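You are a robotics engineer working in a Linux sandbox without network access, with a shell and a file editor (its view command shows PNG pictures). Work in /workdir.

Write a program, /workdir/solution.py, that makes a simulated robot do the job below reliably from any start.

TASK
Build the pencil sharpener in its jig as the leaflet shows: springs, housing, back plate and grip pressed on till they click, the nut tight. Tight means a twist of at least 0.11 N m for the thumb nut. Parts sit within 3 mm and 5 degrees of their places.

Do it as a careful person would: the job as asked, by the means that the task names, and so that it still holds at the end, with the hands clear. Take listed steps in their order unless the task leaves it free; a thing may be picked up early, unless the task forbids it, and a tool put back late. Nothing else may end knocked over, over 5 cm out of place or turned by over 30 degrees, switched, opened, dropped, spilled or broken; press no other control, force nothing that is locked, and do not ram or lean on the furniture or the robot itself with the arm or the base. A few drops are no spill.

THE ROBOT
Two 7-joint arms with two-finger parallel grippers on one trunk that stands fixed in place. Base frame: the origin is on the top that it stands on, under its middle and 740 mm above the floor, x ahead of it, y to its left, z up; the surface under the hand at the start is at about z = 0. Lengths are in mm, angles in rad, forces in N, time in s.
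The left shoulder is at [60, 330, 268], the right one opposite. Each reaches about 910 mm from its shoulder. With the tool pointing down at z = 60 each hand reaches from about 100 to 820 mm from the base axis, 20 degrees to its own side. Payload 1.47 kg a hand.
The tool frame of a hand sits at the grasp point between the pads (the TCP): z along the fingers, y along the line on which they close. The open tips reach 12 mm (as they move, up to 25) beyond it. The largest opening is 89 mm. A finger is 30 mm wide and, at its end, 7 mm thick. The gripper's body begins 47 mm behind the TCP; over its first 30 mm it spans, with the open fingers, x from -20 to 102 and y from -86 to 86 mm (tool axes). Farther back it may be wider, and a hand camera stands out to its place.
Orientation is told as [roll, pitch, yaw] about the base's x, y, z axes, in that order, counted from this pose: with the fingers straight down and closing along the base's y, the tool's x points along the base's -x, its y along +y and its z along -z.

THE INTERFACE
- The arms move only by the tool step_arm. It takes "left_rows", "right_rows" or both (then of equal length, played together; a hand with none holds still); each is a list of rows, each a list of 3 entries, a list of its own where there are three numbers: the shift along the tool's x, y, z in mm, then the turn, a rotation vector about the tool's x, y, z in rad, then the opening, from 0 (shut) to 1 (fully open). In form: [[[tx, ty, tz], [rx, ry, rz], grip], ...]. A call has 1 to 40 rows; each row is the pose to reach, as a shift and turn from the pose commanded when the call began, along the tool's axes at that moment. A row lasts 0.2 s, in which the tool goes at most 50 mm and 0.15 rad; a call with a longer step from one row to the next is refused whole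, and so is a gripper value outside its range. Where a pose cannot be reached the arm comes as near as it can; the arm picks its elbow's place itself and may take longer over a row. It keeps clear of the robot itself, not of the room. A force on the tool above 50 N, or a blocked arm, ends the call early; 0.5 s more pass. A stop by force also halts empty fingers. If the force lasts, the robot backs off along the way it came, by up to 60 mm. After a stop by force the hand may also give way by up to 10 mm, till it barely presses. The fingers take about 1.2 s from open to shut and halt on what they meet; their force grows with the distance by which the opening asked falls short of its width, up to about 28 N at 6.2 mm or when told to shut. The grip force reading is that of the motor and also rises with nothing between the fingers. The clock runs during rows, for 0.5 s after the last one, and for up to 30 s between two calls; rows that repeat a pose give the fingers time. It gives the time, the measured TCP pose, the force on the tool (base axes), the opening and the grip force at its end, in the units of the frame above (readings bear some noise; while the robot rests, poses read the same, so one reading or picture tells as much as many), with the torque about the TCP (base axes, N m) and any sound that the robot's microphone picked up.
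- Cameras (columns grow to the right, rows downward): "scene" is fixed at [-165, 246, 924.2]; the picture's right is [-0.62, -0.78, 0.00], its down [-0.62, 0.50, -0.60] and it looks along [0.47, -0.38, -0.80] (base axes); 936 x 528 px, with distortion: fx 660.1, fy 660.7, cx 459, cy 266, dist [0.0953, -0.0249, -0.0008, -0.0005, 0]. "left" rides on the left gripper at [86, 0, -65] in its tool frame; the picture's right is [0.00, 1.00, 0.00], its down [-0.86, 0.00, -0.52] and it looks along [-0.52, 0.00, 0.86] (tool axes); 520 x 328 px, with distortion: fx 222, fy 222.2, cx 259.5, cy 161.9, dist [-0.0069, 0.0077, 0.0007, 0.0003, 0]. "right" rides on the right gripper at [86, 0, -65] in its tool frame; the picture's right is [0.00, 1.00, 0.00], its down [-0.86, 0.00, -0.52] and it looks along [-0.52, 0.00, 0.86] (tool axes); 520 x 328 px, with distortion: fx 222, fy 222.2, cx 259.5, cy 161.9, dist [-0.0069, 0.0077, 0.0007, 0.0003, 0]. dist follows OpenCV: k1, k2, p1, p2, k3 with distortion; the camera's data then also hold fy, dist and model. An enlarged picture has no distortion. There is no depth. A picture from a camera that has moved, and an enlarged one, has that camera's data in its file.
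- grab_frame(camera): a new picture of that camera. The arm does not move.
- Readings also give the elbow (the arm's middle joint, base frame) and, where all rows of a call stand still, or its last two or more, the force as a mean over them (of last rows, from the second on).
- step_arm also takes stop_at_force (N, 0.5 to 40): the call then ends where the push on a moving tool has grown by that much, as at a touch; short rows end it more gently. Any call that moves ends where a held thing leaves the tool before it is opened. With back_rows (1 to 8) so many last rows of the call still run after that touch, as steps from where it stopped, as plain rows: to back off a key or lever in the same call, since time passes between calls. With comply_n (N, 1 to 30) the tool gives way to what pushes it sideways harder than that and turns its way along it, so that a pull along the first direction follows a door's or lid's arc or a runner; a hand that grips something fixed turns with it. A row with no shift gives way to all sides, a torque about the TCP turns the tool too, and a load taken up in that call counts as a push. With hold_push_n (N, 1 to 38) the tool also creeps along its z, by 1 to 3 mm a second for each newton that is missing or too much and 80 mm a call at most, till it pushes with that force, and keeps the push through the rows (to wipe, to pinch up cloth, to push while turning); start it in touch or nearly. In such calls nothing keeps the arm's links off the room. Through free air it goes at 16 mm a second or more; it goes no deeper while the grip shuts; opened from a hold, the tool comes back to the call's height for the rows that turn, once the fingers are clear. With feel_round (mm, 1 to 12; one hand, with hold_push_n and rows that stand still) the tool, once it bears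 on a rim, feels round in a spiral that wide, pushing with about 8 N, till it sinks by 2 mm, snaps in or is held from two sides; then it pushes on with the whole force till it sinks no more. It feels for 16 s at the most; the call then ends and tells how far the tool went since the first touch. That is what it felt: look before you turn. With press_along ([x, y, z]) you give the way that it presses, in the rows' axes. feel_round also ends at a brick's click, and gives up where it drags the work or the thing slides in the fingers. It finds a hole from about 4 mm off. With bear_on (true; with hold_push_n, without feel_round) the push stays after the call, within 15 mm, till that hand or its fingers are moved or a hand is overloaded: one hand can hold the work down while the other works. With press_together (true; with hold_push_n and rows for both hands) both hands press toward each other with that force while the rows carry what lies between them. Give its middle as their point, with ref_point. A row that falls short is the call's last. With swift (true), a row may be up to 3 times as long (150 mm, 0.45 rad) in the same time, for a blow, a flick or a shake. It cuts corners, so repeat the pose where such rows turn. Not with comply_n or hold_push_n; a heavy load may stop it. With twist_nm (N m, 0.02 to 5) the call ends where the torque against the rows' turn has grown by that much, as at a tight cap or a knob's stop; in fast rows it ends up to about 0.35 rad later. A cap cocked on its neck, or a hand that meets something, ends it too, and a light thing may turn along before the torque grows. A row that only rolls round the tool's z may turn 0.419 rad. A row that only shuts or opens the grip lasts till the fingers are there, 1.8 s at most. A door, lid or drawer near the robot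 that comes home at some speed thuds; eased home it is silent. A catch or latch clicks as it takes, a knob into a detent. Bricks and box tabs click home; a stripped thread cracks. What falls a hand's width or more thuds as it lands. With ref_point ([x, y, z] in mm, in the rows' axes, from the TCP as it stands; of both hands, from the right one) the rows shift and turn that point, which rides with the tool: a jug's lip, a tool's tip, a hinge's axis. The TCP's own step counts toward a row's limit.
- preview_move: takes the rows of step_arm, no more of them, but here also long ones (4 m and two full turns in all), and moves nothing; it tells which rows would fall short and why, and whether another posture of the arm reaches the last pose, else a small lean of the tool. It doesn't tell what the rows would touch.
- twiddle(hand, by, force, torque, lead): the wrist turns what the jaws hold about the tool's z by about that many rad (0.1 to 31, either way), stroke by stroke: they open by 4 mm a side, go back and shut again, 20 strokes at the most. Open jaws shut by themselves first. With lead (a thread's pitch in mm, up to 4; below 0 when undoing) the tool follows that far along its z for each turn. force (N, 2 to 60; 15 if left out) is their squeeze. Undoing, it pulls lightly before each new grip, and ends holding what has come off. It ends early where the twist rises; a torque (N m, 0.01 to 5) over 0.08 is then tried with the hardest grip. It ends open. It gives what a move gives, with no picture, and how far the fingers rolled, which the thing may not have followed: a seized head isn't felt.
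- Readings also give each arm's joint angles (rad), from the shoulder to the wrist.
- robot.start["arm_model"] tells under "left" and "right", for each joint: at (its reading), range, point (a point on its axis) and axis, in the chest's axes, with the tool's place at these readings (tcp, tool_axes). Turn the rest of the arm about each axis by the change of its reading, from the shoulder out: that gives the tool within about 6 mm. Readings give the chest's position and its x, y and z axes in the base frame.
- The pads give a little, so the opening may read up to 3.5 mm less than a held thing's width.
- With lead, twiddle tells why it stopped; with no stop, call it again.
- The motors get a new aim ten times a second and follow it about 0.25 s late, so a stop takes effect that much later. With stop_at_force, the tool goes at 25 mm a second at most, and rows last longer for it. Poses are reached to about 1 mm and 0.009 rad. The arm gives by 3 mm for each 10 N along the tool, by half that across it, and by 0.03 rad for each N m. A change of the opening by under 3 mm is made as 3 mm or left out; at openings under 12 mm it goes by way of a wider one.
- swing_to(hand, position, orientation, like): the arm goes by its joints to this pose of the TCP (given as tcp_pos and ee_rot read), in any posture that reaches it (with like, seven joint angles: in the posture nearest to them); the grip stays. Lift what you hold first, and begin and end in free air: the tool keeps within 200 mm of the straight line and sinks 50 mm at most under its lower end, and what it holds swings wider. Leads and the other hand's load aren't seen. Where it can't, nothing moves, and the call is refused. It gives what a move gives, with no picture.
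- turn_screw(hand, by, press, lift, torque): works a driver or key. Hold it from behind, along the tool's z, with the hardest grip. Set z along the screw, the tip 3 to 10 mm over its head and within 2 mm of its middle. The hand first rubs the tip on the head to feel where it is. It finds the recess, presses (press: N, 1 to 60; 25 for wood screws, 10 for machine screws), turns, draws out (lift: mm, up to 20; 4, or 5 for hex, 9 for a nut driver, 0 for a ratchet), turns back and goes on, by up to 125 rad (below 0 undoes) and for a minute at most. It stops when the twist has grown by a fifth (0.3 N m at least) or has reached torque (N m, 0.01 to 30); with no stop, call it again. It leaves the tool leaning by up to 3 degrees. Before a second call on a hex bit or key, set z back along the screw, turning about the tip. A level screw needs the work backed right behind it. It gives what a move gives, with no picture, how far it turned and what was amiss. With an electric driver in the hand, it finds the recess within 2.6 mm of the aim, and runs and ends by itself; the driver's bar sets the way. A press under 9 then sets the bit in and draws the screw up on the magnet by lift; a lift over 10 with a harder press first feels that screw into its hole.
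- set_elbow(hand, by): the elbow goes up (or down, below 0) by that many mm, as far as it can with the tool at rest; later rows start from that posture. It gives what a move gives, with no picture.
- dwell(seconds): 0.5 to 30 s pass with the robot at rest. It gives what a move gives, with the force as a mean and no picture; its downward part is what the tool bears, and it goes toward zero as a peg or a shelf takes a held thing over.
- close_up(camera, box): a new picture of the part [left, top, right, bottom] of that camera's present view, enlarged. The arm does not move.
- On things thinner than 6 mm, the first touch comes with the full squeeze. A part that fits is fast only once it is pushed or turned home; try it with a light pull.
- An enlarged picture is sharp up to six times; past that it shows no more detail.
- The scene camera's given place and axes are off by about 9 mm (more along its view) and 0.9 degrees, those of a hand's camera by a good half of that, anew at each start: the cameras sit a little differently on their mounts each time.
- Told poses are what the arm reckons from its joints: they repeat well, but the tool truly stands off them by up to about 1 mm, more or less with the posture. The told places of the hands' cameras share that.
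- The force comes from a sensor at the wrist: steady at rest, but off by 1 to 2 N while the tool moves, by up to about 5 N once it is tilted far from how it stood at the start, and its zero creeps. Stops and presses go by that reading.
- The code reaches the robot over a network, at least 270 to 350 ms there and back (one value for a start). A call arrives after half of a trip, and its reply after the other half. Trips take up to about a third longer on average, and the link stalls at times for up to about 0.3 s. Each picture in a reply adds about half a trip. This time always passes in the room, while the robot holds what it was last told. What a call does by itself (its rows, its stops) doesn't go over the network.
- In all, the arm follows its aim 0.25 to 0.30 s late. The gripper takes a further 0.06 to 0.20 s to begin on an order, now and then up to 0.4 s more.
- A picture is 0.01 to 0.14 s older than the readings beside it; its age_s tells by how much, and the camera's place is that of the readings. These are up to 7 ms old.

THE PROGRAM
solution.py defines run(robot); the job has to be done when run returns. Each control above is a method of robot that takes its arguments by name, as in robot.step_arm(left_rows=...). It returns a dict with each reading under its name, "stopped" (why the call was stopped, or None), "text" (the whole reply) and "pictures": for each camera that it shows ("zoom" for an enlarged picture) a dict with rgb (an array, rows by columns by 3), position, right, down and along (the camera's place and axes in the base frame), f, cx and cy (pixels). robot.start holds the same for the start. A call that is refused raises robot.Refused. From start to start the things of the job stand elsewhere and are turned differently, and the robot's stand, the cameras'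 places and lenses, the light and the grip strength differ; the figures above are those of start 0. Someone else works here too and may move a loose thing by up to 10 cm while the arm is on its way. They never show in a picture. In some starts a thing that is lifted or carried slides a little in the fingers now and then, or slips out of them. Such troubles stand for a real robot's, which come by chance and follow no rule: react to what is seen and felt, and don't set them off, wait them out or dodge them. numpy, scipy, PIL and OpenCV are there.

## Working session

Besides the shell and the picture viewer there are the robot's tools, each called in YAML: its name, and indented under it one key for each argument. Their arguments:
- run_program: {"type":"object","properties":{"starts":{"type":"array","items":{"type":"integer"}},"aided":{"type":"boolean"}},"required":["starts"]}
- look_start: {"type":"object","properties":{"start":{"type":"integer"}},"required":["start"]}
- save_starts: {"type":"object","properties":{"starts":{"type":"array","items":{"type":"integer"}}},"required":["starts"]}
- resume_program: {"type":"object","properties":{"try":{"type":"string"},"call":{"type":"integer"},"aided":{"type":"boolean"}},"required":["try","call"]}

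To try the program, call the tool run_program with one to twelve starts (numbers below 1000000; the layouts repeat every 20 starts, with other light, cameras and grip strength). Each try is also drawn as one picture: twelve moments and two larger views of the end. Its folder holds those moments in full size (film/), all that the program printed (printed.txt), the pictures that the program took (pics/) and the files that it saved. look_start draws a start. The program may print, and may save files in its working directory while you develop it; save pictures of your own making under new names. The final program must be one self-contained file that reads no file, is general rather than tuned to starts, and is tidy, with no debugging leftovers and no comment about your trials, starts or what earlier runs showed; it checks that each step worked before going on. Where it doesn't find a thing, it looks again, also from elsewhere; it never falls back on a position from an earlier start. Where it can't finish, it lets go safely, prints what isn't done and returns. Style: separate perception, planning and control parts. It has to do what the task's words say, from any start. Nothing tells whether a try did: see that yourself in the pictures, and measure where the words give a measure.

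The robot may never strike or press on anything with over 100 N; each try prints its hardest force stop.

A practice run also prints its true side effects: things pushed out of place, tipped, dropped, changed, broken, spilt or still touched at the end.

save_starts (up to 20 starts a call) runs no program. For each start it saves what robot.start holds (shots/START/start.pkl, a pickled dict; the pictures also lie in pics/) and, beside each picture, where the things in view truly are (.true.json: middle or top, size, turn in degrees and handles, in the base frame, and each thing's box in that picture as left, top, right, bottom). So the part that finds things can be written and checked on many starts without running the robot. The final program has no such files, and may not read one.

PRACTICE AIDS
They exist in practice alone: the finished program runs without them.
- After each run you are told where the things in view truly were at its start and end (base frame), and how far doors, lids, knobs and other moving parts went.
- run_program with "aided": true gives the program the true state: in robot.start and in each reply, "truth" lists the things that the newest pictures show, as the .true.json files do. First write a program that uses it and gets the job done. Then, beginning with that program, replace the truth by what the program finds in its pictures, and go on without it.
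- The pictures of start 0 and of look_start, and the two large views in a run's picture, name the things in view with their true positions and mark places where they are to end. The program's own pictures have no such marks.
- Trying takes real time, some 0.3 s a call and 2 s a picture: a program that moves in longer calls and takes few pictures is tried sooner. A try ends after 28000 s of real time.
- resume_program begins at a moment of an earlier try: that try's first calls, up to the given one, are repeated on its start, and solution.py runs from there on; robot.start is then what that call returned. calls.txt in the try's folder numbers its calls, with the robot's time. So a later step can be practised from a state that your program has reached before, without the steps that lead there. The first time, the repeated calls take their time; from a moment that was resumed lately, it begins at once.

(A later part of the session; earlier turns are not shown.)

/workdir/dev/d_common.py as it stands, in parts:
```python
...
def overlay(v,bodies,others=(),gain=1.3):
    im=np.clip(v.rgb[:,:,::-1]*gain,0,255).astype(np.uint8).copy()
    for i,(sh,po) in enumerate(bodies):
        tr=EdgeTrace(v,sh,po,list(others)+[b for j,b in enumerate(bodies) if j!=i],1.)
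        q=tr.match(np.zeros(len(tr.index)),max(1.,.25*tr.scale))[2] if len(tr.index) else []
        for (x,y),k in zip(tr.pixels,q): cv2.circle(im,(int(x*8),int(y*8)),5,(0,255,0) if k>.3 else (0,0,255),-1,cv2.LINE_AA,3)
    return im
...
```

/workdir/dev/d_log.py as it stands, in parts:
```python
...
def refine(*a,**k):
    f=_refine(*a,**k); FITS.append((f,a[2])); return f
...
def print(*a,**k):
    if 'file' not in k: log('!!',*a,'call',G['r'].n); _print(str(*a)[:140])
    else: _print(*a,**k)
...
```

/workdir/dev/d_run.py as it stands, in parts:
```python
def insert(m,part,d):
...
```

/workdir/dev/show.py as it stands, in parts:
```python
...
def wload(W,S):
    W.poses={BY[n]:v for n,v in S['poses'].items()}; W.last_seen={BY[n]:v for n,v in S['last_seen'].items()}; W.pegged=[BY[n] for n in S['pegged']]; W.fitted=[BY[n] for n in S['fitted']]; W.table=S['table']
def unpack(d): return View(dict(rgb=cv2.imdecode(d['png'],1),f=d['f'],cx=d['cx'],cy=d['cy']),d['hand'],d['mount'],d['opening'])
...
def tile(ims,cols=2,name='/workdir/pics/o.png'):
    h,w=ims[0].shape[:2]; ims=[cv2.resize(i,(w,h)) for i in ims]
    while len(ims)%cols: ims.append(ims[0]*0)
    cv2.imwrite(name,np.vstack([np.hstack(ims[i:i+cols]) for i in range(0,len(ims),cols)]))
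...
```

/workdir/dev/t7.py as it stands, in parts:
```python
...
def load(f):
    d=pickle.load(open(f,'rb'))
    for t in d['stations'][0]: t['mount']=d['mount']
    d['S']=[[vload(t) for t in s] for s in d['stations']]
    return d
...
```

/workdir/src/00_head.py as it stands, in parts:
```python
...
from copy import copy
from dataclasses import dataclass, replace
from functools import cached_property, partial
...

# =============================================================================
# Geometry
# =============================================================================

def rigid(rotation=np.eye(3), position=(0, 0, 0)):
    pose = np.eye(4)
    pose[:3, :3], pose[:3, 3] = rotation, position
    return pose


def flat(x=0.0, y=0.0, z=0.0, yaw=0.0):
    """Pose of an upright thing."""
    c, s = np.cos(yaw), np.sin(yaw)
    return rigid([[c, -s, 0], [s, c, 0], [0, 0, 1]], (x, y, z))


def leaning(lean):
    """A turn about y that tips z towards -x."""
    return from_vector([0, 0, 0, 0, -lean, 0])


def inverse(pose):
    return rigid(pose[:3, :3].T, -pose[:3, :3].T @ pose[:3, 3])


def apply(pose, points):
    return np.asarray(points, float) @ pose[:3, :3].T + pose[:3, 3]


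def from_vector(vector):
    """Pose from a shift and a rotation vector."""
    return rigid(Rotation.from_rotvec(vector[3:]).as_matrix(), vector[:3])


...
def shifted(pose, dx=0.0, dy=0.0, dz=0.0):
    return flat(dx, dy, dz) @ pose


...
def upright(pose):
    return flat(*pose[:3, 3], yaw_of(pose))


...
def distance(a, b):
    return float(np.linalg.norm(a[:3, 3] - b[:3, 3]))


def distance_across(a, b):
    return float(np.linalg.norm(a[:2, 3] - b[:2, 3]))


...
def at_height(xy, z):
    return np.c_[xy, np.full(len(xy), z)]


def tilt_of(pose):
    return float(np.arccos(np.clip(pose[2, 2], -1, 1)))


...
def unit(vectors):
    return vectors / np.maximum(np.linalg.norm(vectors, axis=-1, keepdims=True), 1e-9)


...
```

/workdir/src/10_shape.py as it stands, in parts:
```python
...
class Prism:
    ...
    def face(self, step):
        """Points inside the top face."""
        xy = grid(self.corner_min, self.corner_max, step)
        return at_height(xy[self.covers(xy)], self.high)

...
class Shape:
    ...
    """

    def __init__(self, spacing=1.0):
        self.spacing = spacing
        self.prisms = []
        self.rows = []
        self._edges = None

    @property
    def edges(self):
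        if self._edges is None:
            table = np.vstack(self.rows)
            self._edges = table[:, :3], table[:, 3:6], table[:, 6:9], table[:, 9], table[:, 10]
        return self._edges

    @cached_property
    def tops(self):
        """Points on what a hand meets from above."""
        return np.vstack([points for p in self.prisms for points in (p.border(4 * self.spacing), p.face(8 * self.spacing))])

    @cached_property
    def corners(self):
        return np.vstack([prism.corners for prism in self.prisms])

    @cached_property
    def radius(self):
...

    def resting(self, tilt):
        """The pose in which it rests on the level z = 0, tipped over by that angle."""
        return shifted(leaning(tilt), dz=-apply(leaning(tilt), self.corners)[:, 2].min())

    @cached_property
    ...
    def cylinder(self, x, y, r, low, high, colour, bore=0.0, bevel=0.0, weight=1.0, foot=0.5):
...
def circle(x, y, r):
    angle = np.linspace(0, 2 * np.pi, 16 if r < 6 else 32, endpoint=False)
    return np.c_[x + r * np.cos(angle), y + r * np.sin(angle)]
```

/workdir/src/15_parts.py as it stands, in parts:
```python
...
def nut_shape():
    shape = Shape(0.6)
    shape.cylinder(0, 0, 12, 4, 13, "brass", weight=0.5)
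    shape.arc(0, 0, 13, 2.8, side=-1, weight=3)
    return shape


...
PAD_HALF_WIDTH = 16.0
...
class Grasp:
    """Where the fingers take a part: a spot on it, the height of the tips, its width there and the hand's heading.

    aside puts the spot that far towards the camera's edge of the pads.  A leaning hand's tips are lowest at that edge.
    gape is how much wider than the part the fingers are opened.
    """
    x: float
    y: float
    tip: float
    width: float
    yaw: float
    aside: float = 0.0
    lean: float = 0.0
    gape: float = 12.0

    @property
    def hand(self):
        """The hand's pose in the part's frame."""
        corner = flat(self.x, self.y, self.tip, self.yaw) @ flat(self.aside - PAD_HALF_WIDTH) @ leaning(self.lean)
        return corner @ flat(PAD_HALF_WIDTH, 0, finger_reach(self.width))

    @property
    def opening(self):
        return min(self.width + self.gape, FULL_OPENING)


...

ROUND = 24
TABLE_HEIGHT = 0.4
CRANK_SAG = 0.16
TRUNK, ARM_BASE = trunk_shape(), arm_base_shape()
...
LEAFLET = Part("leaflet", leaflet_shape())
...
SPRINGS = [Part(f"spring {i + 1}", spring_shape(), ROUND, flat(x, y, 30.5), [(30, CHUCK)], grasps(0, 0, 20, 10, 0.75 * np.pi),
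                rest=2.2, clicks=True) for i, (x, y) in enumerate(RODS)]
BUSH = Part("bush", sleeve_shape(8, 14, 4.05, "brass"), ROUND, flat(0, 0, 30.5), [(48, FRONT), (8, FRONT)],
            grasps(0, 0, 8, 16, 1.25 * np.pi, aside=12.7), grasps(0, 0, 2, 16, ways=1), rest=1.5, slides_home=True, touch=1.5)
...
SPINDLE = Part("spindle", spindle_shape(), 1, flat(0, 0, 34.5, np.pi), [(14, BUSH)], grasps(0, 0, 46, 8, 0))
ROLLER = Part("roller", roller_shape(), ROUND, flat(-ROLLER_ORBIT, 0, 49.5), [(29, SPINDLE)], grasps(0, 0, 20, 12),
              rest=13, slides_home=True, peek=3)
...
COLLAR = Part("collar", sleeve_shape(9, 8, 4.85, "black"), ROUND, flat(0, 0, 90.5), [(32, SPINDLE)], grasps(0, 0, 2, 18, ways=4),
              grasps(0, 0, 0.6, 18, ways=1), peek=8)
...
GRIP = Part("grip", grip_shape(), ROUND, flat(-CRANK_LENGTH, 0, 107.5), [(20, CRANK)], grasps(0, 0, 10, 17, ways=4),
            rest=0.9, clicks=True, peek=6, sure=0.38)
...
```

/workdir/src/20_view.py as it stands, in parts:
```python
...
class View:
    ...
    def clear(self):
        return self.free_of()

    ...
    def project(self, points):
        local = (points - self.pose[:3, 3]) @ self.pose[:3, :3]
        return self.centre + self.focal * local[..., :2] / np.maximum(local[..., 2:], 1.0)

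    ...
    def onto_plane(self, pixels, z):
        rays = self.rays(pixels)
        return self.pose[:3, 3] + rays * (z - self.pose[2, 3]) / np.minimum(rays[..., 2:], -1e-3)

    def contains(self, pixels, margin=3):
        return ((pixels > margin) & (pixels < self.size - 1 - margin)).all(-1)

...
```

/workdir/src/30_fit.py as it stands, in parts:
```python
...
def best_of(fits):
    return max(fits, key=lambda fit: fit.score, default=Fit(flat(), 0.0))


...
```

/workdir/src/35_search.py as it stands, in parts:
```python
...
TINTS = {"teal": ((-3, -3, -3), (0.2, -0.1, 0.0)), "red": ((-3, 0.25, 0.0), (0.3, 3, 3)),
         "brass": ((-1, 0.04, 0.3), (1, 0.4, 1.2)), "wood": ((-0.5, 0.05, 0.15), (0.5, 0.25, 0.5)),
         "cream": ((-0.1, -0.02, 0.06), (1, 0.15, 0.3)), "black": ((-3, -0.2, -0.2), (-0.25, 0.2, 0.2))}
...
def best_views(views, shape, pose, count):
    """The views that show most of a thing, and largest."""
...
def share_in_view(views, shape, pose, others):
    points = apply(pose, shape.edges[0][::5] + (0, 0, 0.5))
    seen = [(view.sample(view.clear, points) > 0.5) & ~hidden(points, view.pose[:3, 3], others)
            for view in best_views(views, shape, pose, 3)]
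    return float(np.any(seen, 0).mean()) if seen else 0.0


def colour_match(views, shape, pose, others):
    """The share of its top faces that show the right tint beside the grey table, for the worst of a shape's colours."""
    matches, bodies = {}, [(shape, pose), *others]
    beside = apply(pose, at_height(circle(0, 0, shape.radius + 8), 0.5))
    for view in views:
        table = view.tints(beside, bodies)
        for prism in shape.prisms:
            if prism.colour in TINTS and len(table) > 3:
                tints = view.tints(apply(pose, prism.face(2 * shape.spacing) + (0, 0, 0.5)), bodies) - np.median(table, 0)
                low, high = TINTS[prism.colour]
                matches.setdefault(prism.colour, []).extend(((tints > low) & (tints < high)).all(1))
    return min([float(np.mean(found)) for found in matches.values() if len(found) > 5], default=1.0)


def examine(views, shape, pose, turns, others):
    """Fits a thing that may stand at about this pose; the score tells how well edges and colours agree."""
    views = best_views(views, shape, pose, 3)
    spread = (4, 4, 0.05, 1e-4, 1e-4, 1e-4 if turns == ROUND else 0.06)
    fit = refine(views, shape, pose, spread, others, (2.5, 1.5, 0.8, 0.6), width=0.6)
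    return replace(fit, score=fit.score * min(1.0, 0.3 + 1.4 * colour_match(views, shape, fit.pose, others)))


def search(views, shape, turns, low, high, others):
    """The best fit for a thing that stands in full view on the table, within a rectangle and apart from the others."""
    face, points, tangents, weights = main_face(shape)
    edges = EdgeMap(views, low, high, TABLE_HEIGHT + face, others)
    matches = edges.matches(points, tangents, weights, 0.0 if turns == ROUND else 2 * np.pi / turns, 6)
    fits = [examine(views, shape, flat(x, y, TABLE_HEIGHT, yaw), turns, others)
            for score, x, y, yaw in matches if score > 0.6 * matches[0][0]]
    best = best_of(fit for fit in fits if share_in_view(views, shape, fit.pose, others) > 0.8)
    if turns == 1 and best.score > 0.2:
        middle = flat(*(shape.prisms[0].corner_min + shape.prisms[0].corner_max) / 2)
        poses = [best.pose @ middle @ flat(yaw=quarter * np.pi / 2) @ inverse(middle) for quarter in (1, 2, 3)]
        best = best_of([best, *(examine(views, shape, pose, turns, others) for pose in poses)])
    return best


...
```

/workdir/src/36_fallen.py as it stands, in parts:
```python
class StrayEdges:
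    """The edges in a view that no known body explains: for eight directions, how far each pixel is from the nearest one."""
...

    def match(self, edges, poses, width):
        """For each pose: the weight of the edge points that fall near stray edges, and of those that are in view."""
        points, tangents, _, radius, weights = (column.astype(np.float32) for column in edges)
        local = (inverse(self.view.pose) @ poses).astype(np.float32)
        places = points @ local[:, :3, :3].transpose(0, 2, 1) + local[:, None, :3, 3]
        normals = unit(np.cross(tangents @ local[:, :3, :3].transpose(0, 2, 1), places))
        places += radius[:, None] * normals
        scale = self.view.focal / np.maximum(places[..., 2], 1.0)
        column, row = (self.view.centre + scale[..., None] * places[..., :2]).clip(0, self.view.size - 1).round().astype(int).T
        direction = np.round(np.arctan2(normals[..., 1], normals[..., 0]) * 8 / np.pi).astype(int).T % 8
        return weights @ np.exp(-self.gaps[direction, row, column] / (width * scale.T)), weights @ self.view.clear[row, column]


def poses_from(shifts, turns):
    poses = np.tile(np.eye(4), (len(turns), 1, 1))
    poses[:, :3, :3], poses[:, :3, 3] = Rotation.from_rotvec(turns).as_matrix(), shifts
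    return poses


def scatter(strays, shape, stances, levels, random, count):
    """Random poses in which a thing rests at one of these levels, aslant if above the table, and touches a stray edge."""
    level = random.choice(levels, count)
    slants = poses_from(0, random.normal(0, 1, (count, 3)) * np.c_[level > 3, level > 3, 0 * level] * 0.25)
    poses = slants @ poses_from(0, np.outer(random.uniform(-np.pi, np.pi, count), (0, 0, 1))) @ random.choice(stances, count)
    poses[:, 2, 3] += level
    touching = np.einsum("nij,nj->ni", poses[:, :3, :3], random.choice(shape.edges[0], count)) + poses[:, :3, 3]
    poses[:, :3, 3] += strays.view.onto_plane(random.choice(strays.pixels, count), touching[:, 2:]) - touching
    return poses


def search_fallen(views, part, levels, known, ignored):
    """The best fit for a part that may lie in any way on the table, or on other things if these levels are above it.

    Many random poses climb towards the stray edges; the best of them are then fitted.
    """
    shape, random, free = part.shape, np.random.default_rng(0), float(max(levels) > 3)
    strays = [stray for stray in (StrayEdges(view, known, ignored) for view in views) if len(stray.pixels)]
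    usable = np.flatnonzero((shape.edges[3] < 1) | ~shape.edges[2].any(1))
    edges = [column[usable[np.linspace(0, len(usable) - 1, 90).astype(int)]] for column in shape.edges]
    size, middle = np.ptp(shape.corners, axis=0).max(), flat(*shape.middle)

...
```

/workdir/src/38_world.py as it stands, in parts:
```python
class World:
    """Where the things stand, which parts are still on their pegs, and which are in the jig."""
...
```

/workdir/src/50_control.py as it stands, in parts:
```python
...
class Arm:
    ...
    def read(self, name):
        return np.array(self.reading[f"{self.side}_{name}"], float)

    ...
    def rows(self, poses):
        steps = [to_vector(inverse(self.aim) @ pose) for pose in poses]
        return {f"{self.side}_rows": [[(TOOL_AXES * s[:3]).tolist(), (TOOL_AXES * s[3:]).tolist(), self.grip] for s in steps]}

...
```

View /workdir/pics/o.png

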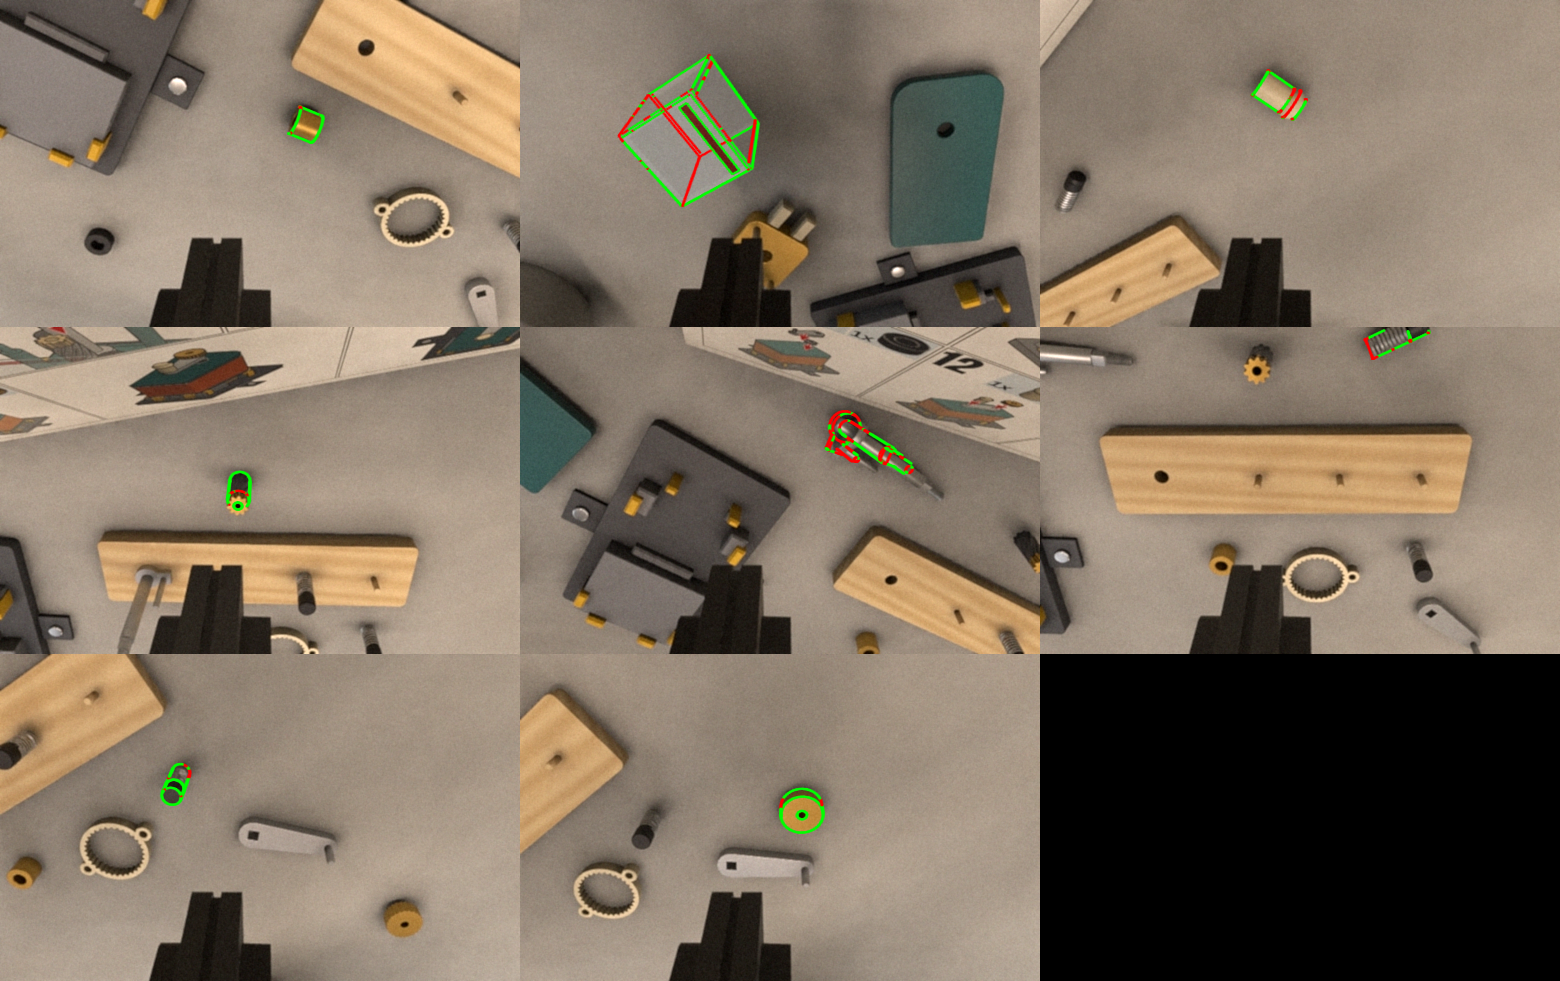

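```bash
cd /workdir; python - <<'E'
import sys; sys.path.insert(0,'dev'); from rep import rep
rep('10_shape.py','''        return np.vstack([prism.corners for prism in self.prisms])
''','''        """Points that span the shape, and its origin, which is where it stands."""
        return np.vstack([prism.corners for prism in self.prisms] + [(0, 0, 0)])
''','''    def resting(self, tilt):
        """The pose in which it rests on the level z = 0, tipped over by that angle."""
        return shifted(leaning(tilt), dz=-apply(leaning(tilt), self.corners)[:, 2].min())
''','''    def on_table(self, pose):
        """The pose in which it comes to rest when it is let go just over the table."""
        pose = upright(pose) if tilt_of(pose) < 0.3 else pose
        return shifted(pose, dz=TABLE_HEIGHT - apply(pose, self.corners)[:, 2].min())
''','''# =============================================================================

@dataclass
class Prism''','''# =============================================================================

TABLE_HEIGHT = 0.4
ROUND = 24


@dataclass
class Prism''')
rep('15_parts.py','''ROUND = 24
TABLE_HEIGHT = 0.4
''','','''    @property
    def stances(self):
        """How it may come to rest when it falls: upright, and a round part also on its side or its head."""
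        return [self.shape.resting(tilt) for tilt in ((0, np.pi / 2, np.pi) if self.turns == ROUND else (0,))]
''','''    @property
    def tilts(self):
        """How it may come to rest and be taken again: upright, on its side or on its head."""
        return (0, np.pi / 2, np.pi)[:3 if self.turns == ROUND else 2 if self is SPINDLE else 1]

    @property
    def waist(self):
        """The height at which it is taken when it has fallen over: near the top of its widest stretch."""
        return 54.0 if self is SPINDLE else max(self.shape.prisms, key=lambda prism: (prism.corner_max[0], prism.high)).high - 5
''','''    gape is how much wider than the part the fingers are opened.
''','''    gape is how much wider than the part the fingers are opened.  All this is told in the part's frame, or in one set in it.
''','''    gape: float = 12.0

''','''    gape: float = 12.0
    frame: np.ndarray = field(default_factory=flat)

''','return corner @ flat(PAD_HALF_WIDTH','return self.frame @ corner @ flat(PAD_HALF_WIDTH',
'''    shape.cylinder(0, 0, 12, 4, 13, "brass", weight=0.5)
''','''    shape.cylinder(0, 0, 12, 4, 13, "brass", weight=0.5)
''')
rep('00_head.py','import dataclass, replace','import dataclass, field, replace')
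rep('35_search.py','''    """The share of its top faces that show the right tint beside the grey table, for the worst of a shape's colours."""
    matches, bodies = {}, [(shape, pose), *others]
    beside = apply(pose, at_height(circle(0, 0, shape.radius + 8), 0.5))
    for view in views:
        table = view.tints(beside, bodies)
        for prism in shape.prisms:
            if prism.colour in TINTS and len(table) > 3:
                tints = view.tints(apply(pose, prism.face(2 * shape.spacing) + (0, 0, 0.5)), bodies) - np.median(table, 0)
''','''    """The share of its upper side that shows the right tint beside the grey table, for the worst of a shape's colours."""
    matches, bodies = {}, [(shape, pose), *others]
    rings = [at_height(circle(*pose[:2, 3], shape.radius + gap), 1.0) for gap in (8, 40, 80)]
    for view in views:
        table = next((tints for tints in (view.tints(ring, bodies) for ring in rings) if len(tints) > 3), None)
        for prism in shape.prisms:
            if prism.colour in TINTS and table is not None:
                depths = [0] if tilt_of(pose) < 0.7 else np.linspace(0, prism.high - prism.low, 8)
                points = np.vstack([prism.face(2 * shape.spacing) - (0, 0, depth) for depth in depths])
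                tints = view.tints(apply(pose, points) + (0, 0, 0.5), bodies) - np.median(table, 0)
''','''def examine(views, shape, pose, turns, others):
    """Fits a thing that may stand at about this pose; the score tells how well edges and colours agree."""
    views = best_views(views, shape, pose, 3)
    spread = (4, 4, 0.05, 1e-4, 1e-4, 1e-4 if turns == ROUND else 0.06)
    fit = refine(views, shape, pose, spread, others, (2.5, 1.5, 0.8, 0.6), width=0.6)
''','''def examine(views, shape, pose, turns, others, slack=0.0):
    """Fits a thing that may be at about this pose, with slack also higher or aslant; the score is for edges and colours."""
    views, slant = best_views(views, shape, pose, 3), 1e-4 + 0.05 * slack
    spread = (4, 4, 0.05 + slack, slant, slant, 1e-4 if turns == ROUND and tilt_of(pose) < 0.1 else 0.06)
    fit = refine(views, shape, pose, spread, others, (2.5, 1.5, 0.8, 0.6)[slack > 0:], flat(*apply(pose, shape.middle)), 0.6)
''','''        middle = flat(*(shape.prisms[0].corner_min + shape.prisms[0].corner_max) / 2)
        poses = [best.pose @ middle @ flat(yaw=quarter * np.pi / 2) @ inverse(middle) for quarter in (1, 2, 3)]
        best = best_of([best, *(examine(views, shape, pose, turns, others) for pose in poses)])
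    return best
''','''        best = best_of([best, *(examine(views, shape, pose, turns, others) for pose in look_alikes(shape, best.pose, turns))])
    return best


def look_alikes(shape, pose, turns):
    """The other poses in which a thing shows much the same outline: a round one end for end, others turned by quarters."""
    if turns == ROUND:
        return [pose @ flat(z=shape.height) @ leaning(np.pi)]
    middle = flat(*(shape.prisms[0].corner_min + shape.prisms[0].corner_max) / 2)
    return [pose @ middle @ flat(yaw=quarter * np.pi / 2) @ inverse(middle) for quarter in (1, 2, 3)]
''')
s=open('src/36_fallen.py').read()
s=s[:s.index('    def match(')]+'''    def match(self, edges, poses, width):
        """For each pose: the weight of the edge points that fall near stray edges, and of those that are in view."""
        points, tangents, _, radius, weights = (column.astype(np.float32) for column in edges)
        near = self.view.contains(self.view.project(apply_all(poses, points.mean(0))), -40)
        local = (inverse(self.view.pose) @ poses[near]).astype(np.float32).transpose(0, 2, 1)
        places = points @ local[:, :3, :3] + local[:, 3:, :3]
        normals = unit(np.cross(tangents @ local[:, :3, :3], places))
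        places += radius[:, None] * normals
        scale = self.view.focal / np.maximum(places[..., 2:], 1.0)
        column, row = (self.view.centre + scale * places[..., :2]).clip(0, self.view.size - 1).round().astype(int).T
        direction = np.round(np.arctan2(normals[..., 1], normals[..., 0]) * 8 / np.pi).astype(int).T % 8
        sums = np.zeros((2, len(poses)))
        sums[:, near] = weights @ np.exp(-self.gaps[direction, row, column] / (width * scale.T[0])), weights @ self.view.clear[row, column]
        return sums

    def scatter(self, part, levels, random, count):
        """Random poses in which a part rests at one of these levels, aslant if above the table, and touches a stray edge."""
        level = random.choice(levels, count)
        rolls = np.linspace(0, 2 * np.pi, 12, endpoint=False)
        stances = [part.shape.on_table(leaning(tilt) @ flat(yaw=roll)) for tilt in part.tilts for roll in rolls]
        poses = (from_vector(np.outer(level > 3, (0, 0, 0, 1, 1, 0)) * random.normal(0, 0.25, (count, 6)))
                 @ from_vector(np.outer(random.uniform(-np.pi, np.pi, count), (0, 0, 0, 0, 0, 1))) @ random.choice(stances, count))
        poses[:, 2, 3] += level
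        touching = apply_all(poses, random.choice(part.shape.edges[0], count))
        poses[:, :3, 3] += self.view.onto_plane(random.choice(self.pixels, count), touching[:, 2:]) - touching
        return poses


def fallen_guesses(strays, part, levels):
    """Rough poses for a part that may lie in any way: many random ones climb towards the stray edges, and the best are kept."""
    shape, random, free = part.shape, np.random.default_rng(0), float(max(levels) > 3)
    usable = np.flatnonzero((shape.edges[3] < 1) | ~shape.edges[2].any(1))
    edges = [column[usable[np.linspace(0, len(usable) - 1, 90).astype(int)]] for column in shape.edges]
    size, total = np.ptp(shape.corners, axis=0).max(), sum(len(stray.pixels) for stray in strays)

    def scores(poses, width):
        near, seen = np.sum([stray.match(edges, poses, width) for stray in strays], 0)
        return near / np.maximum(seen, (1 + free) * edges[4].sum())

    widths = np.geomspace(1 + size / 25, 0.6, 16)
    seeds = [stray.scatter(part, levels, random, 1 + 10000 * len(stray.pixels) // total) for stray in strays * 6]
    poses = np.vstack(seeds)[np.argsort(-np.concatenate([scores(batch, widths[0]) for batch in seeds]))[:400]]
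    for width in widths:
        tries = np.repeat(poses, 16, 0)
        steps = from_vector(random.normal(0, width, (len(tries), 6)) * (1, 1, free, 2 * free / size, 2 * free / size, 2 / size))
        steps[::16] = np.eye(4)
        centres = apply_all(tries, shape.middle)
        steps[:, :3, 3] += centres - apply_all(steps[:, :3, :3] @ np.eye(3, 4), centres)
        rating = scores(steps @ tries, width).reshape(-1, 16)
        poses = (steps @ tries)[16 * np.arange(len(poses)) + rating.argmax(1)][np.argsort(-rating.max(1))]
    guesses = []
    for pose in poses:
        if all(np.abs(apply(pose - other, [(0, 0, 0), (0, 0, size)])).max() > size / 3 for other in guesses):
            guesses.append(pose)
    return guesses[:10]


def search_fallen(views, part, levels, known, ignored):
    """The best fit for a part that may lie in any way at one of these levels over the table, among the known bodies."""
    shape, slack = part.shape, 2.0 if max(levels) > 3 else 0.3
    strays = [stray for stray in (StrayEdges(view, known, ignored) for view in views) if len(stray.pixels)]

    def fitted(pose):
        fit = examine(views, shape, pose, part.turns, known, slack)
        return replace(fit, score=fit.score * min(1.0, 1.6 * share_in_view(views, shape, fit.pose, known)))

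    best = best_of(map(fitted, fallen_guesses(strays, part, levels) if strays else []))
    return best_of([best, *map(fitted, look_alikes(shape, best.pose, part.turns))])


'''
open('src/36_fallen.py','w').write(s)
rep('00_head.py','''def from_vector(vector):
    """Pose from a shift and a rotation vector."""
    return rigid(Rotation.from_rotvec(vector[3:]).as_matrix(), vector[:3])
''','''def apply_all(poses, points):
    """One point, or one for each, moved by each of many poses."""
    return (poses[:, :3, :3] @ np.asarray(points)[..., None])[..., 0] + poses[:, :3, 3]


def from_vector(vector):
    """Pose from a shift and a rotation vector, or many poses from as many rows."""
    vector = np.array(vector, float)
    pose = np.zeros((*vector.shape[:-1], 4, 4))
    pose[..., :3, :3], pose[..., :3, 3], pose[..., 3, 3] = Rotation.from_rotvec(vector[..., 3:]).as_matrix(), vector[..., :3], 1
    return pose
''')
E
cat > dev/t25.py <<'E'
import sys
exec(open('/workdir/dev/show.py').read().split("if __name__")[0])
np.set_printoptions(suppress=True,precision=2,linewidth=200)
cv2.setNumThreads(1)
ims=[]
for f in sorted(glob.glob('runs/038_start0/drop_*.pkl')):
    D=pickle.load(open(f,'rb')); part=BY[D['part']]
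    W=World([(60,-330),(60,330)]); wload(W,D['S']); W.poses.pop(part,None); V=[unpack(d) for d in D['views']]
    V=[v for v in V if abs(v.focal-444)<5]; t0=time.time()
    if not V: continue
    near=D['near']; known=[b for b in W.bodies(LEAFLET) if distance(b[1],near)<400]
    tops=np.concatenate([apply(p,s.tops)[:,2] for s,p in known if distance_across(p,near)<150]+[[0]]); levels=np.r_[tops,np.full(len(tops),0)]
    ign=W.stand+[(LEAFLET.shape,W.poses[LEAFLET])]
    if len(sys.argv)>1:
        print(part.name,[(p.name,round(search_fallen(V,p,levels,known,ign).score,2)) for p in (SPRINGS[0],ROLLER,GRIP,COLLAR,BUSH) if p.name[:4]!=part.name[:4]],flush=True); continue
    fit=search_fallen(V,part,levels,known,ign); T=D['truth'] or dict(centre=0)
    print(part.name,len(V),'score %.2f'%fit.score,'tilt %.2f'%tilt_of(fit.pose),'err',apply(fit.pose,part.shape.middle)-T['centre'],'true tilt',T.get('tilt'),'t %.1f'%(time.time()-t0),'alike',[round(examine(V,part.shape,p,part.turns,known,2.).score,2) for p in look_alikes(part.shape,fit.pose,part.turns)],flush=True)
    v=best_views(V,part.shape,fit.pose,1)[0]; im=overlay(v,[(part.shape,fit.pose)],known); c=v.project(apply(fit.pose,part.shape.middle)); ims.append(cv2.resize(cv2.getRectSubPix(im,(180,120),tuple(c)),None,fx=2.5,fy=2.5))
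if ims: tile(ims,3)
E
python dev/t25.py > /tmp/f1.txt 2>&1 & python dev/t25.py x > /tmp/f2.txt 2>&1; wait; cat /tmp/f1.txt /tmp/f2.txt
```

```text
bush 6 score 0.77 tilt 1.56 err [-0.28  0.   -0.4 ] true tilt 90 t 16.0 alike [0.75]
drawer 6 score 0.52 tilt 0.01 err [ 0.93  0.21 -0.04] true tilt 0 t 16.3 alike [0.09, 0.1, 0.07]
grip 6 score 0.58 tilt 1.50 err [ 0.09 -0.77 -0.39] true tilt 87 t 16.4 alike [0.44]
roller 6 score 0.67 tilt 3.07 err [-0.11  0.2  -4.37] true tilt 0 t 17.2 alike [0.57]
spindle 6 score 0.41 tilt 1.70 err [-0.33 -1.7  -7.01] true tilt 95 t 19.2 alike [0.43, 0.35, 0.43]
spring 1 6 score 0.60 tilt 1.56 err [ 0.37 -0.18 -0.17] true tilt 90 t 14.5 alike [0.45]
spring 2 6 score 0.71 tilt 0.07 err [ 0.71  0.73 -0.56] true tilt 0 t 13.4 alike [0.48]
thumb nut 6 score 0.78 tilt 0.04 err [-0.07  0.22 -0.55] true tilt 0 t 14.0 alike [0.61]
bush [('spring 1', 0.54), ('roller', 0.45), ('grip', 0.17), ('collar', 0.46)]
drawer [('spring 1', 0.37), ('roller', 0.17), ('grip', 0.11), ('collar', 0.23), ('bush', 0.13)]
grip [('spring 1', 0.74), ('roller', 0.19), ('collar', 0.42), ('bush', 0.19)]
roller [('spring 1', 0.57), ('grip', 0.11), ('collar', 0.37), ('bush', 0.41)]
spindle [('spring 1', 0.5), ('roller', 0.18), ('grip', 0.12), ('collar', 0.5), ('bush', 0.15)]
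spring 1 [('roller', 0.34), ('grip', 0.09), ('collar', 0.47), ('bush', 0.16)]
spring 2 [('roller', 0.47), ('grip', 0.09), ('collar', 0.34), ('bush', 0.11)]
thumb nut [('spring 1', 0.2), ('roller', 0.33), ('grip', 0.11), ('collar', 0.43), ('bush', 0.38)]
```

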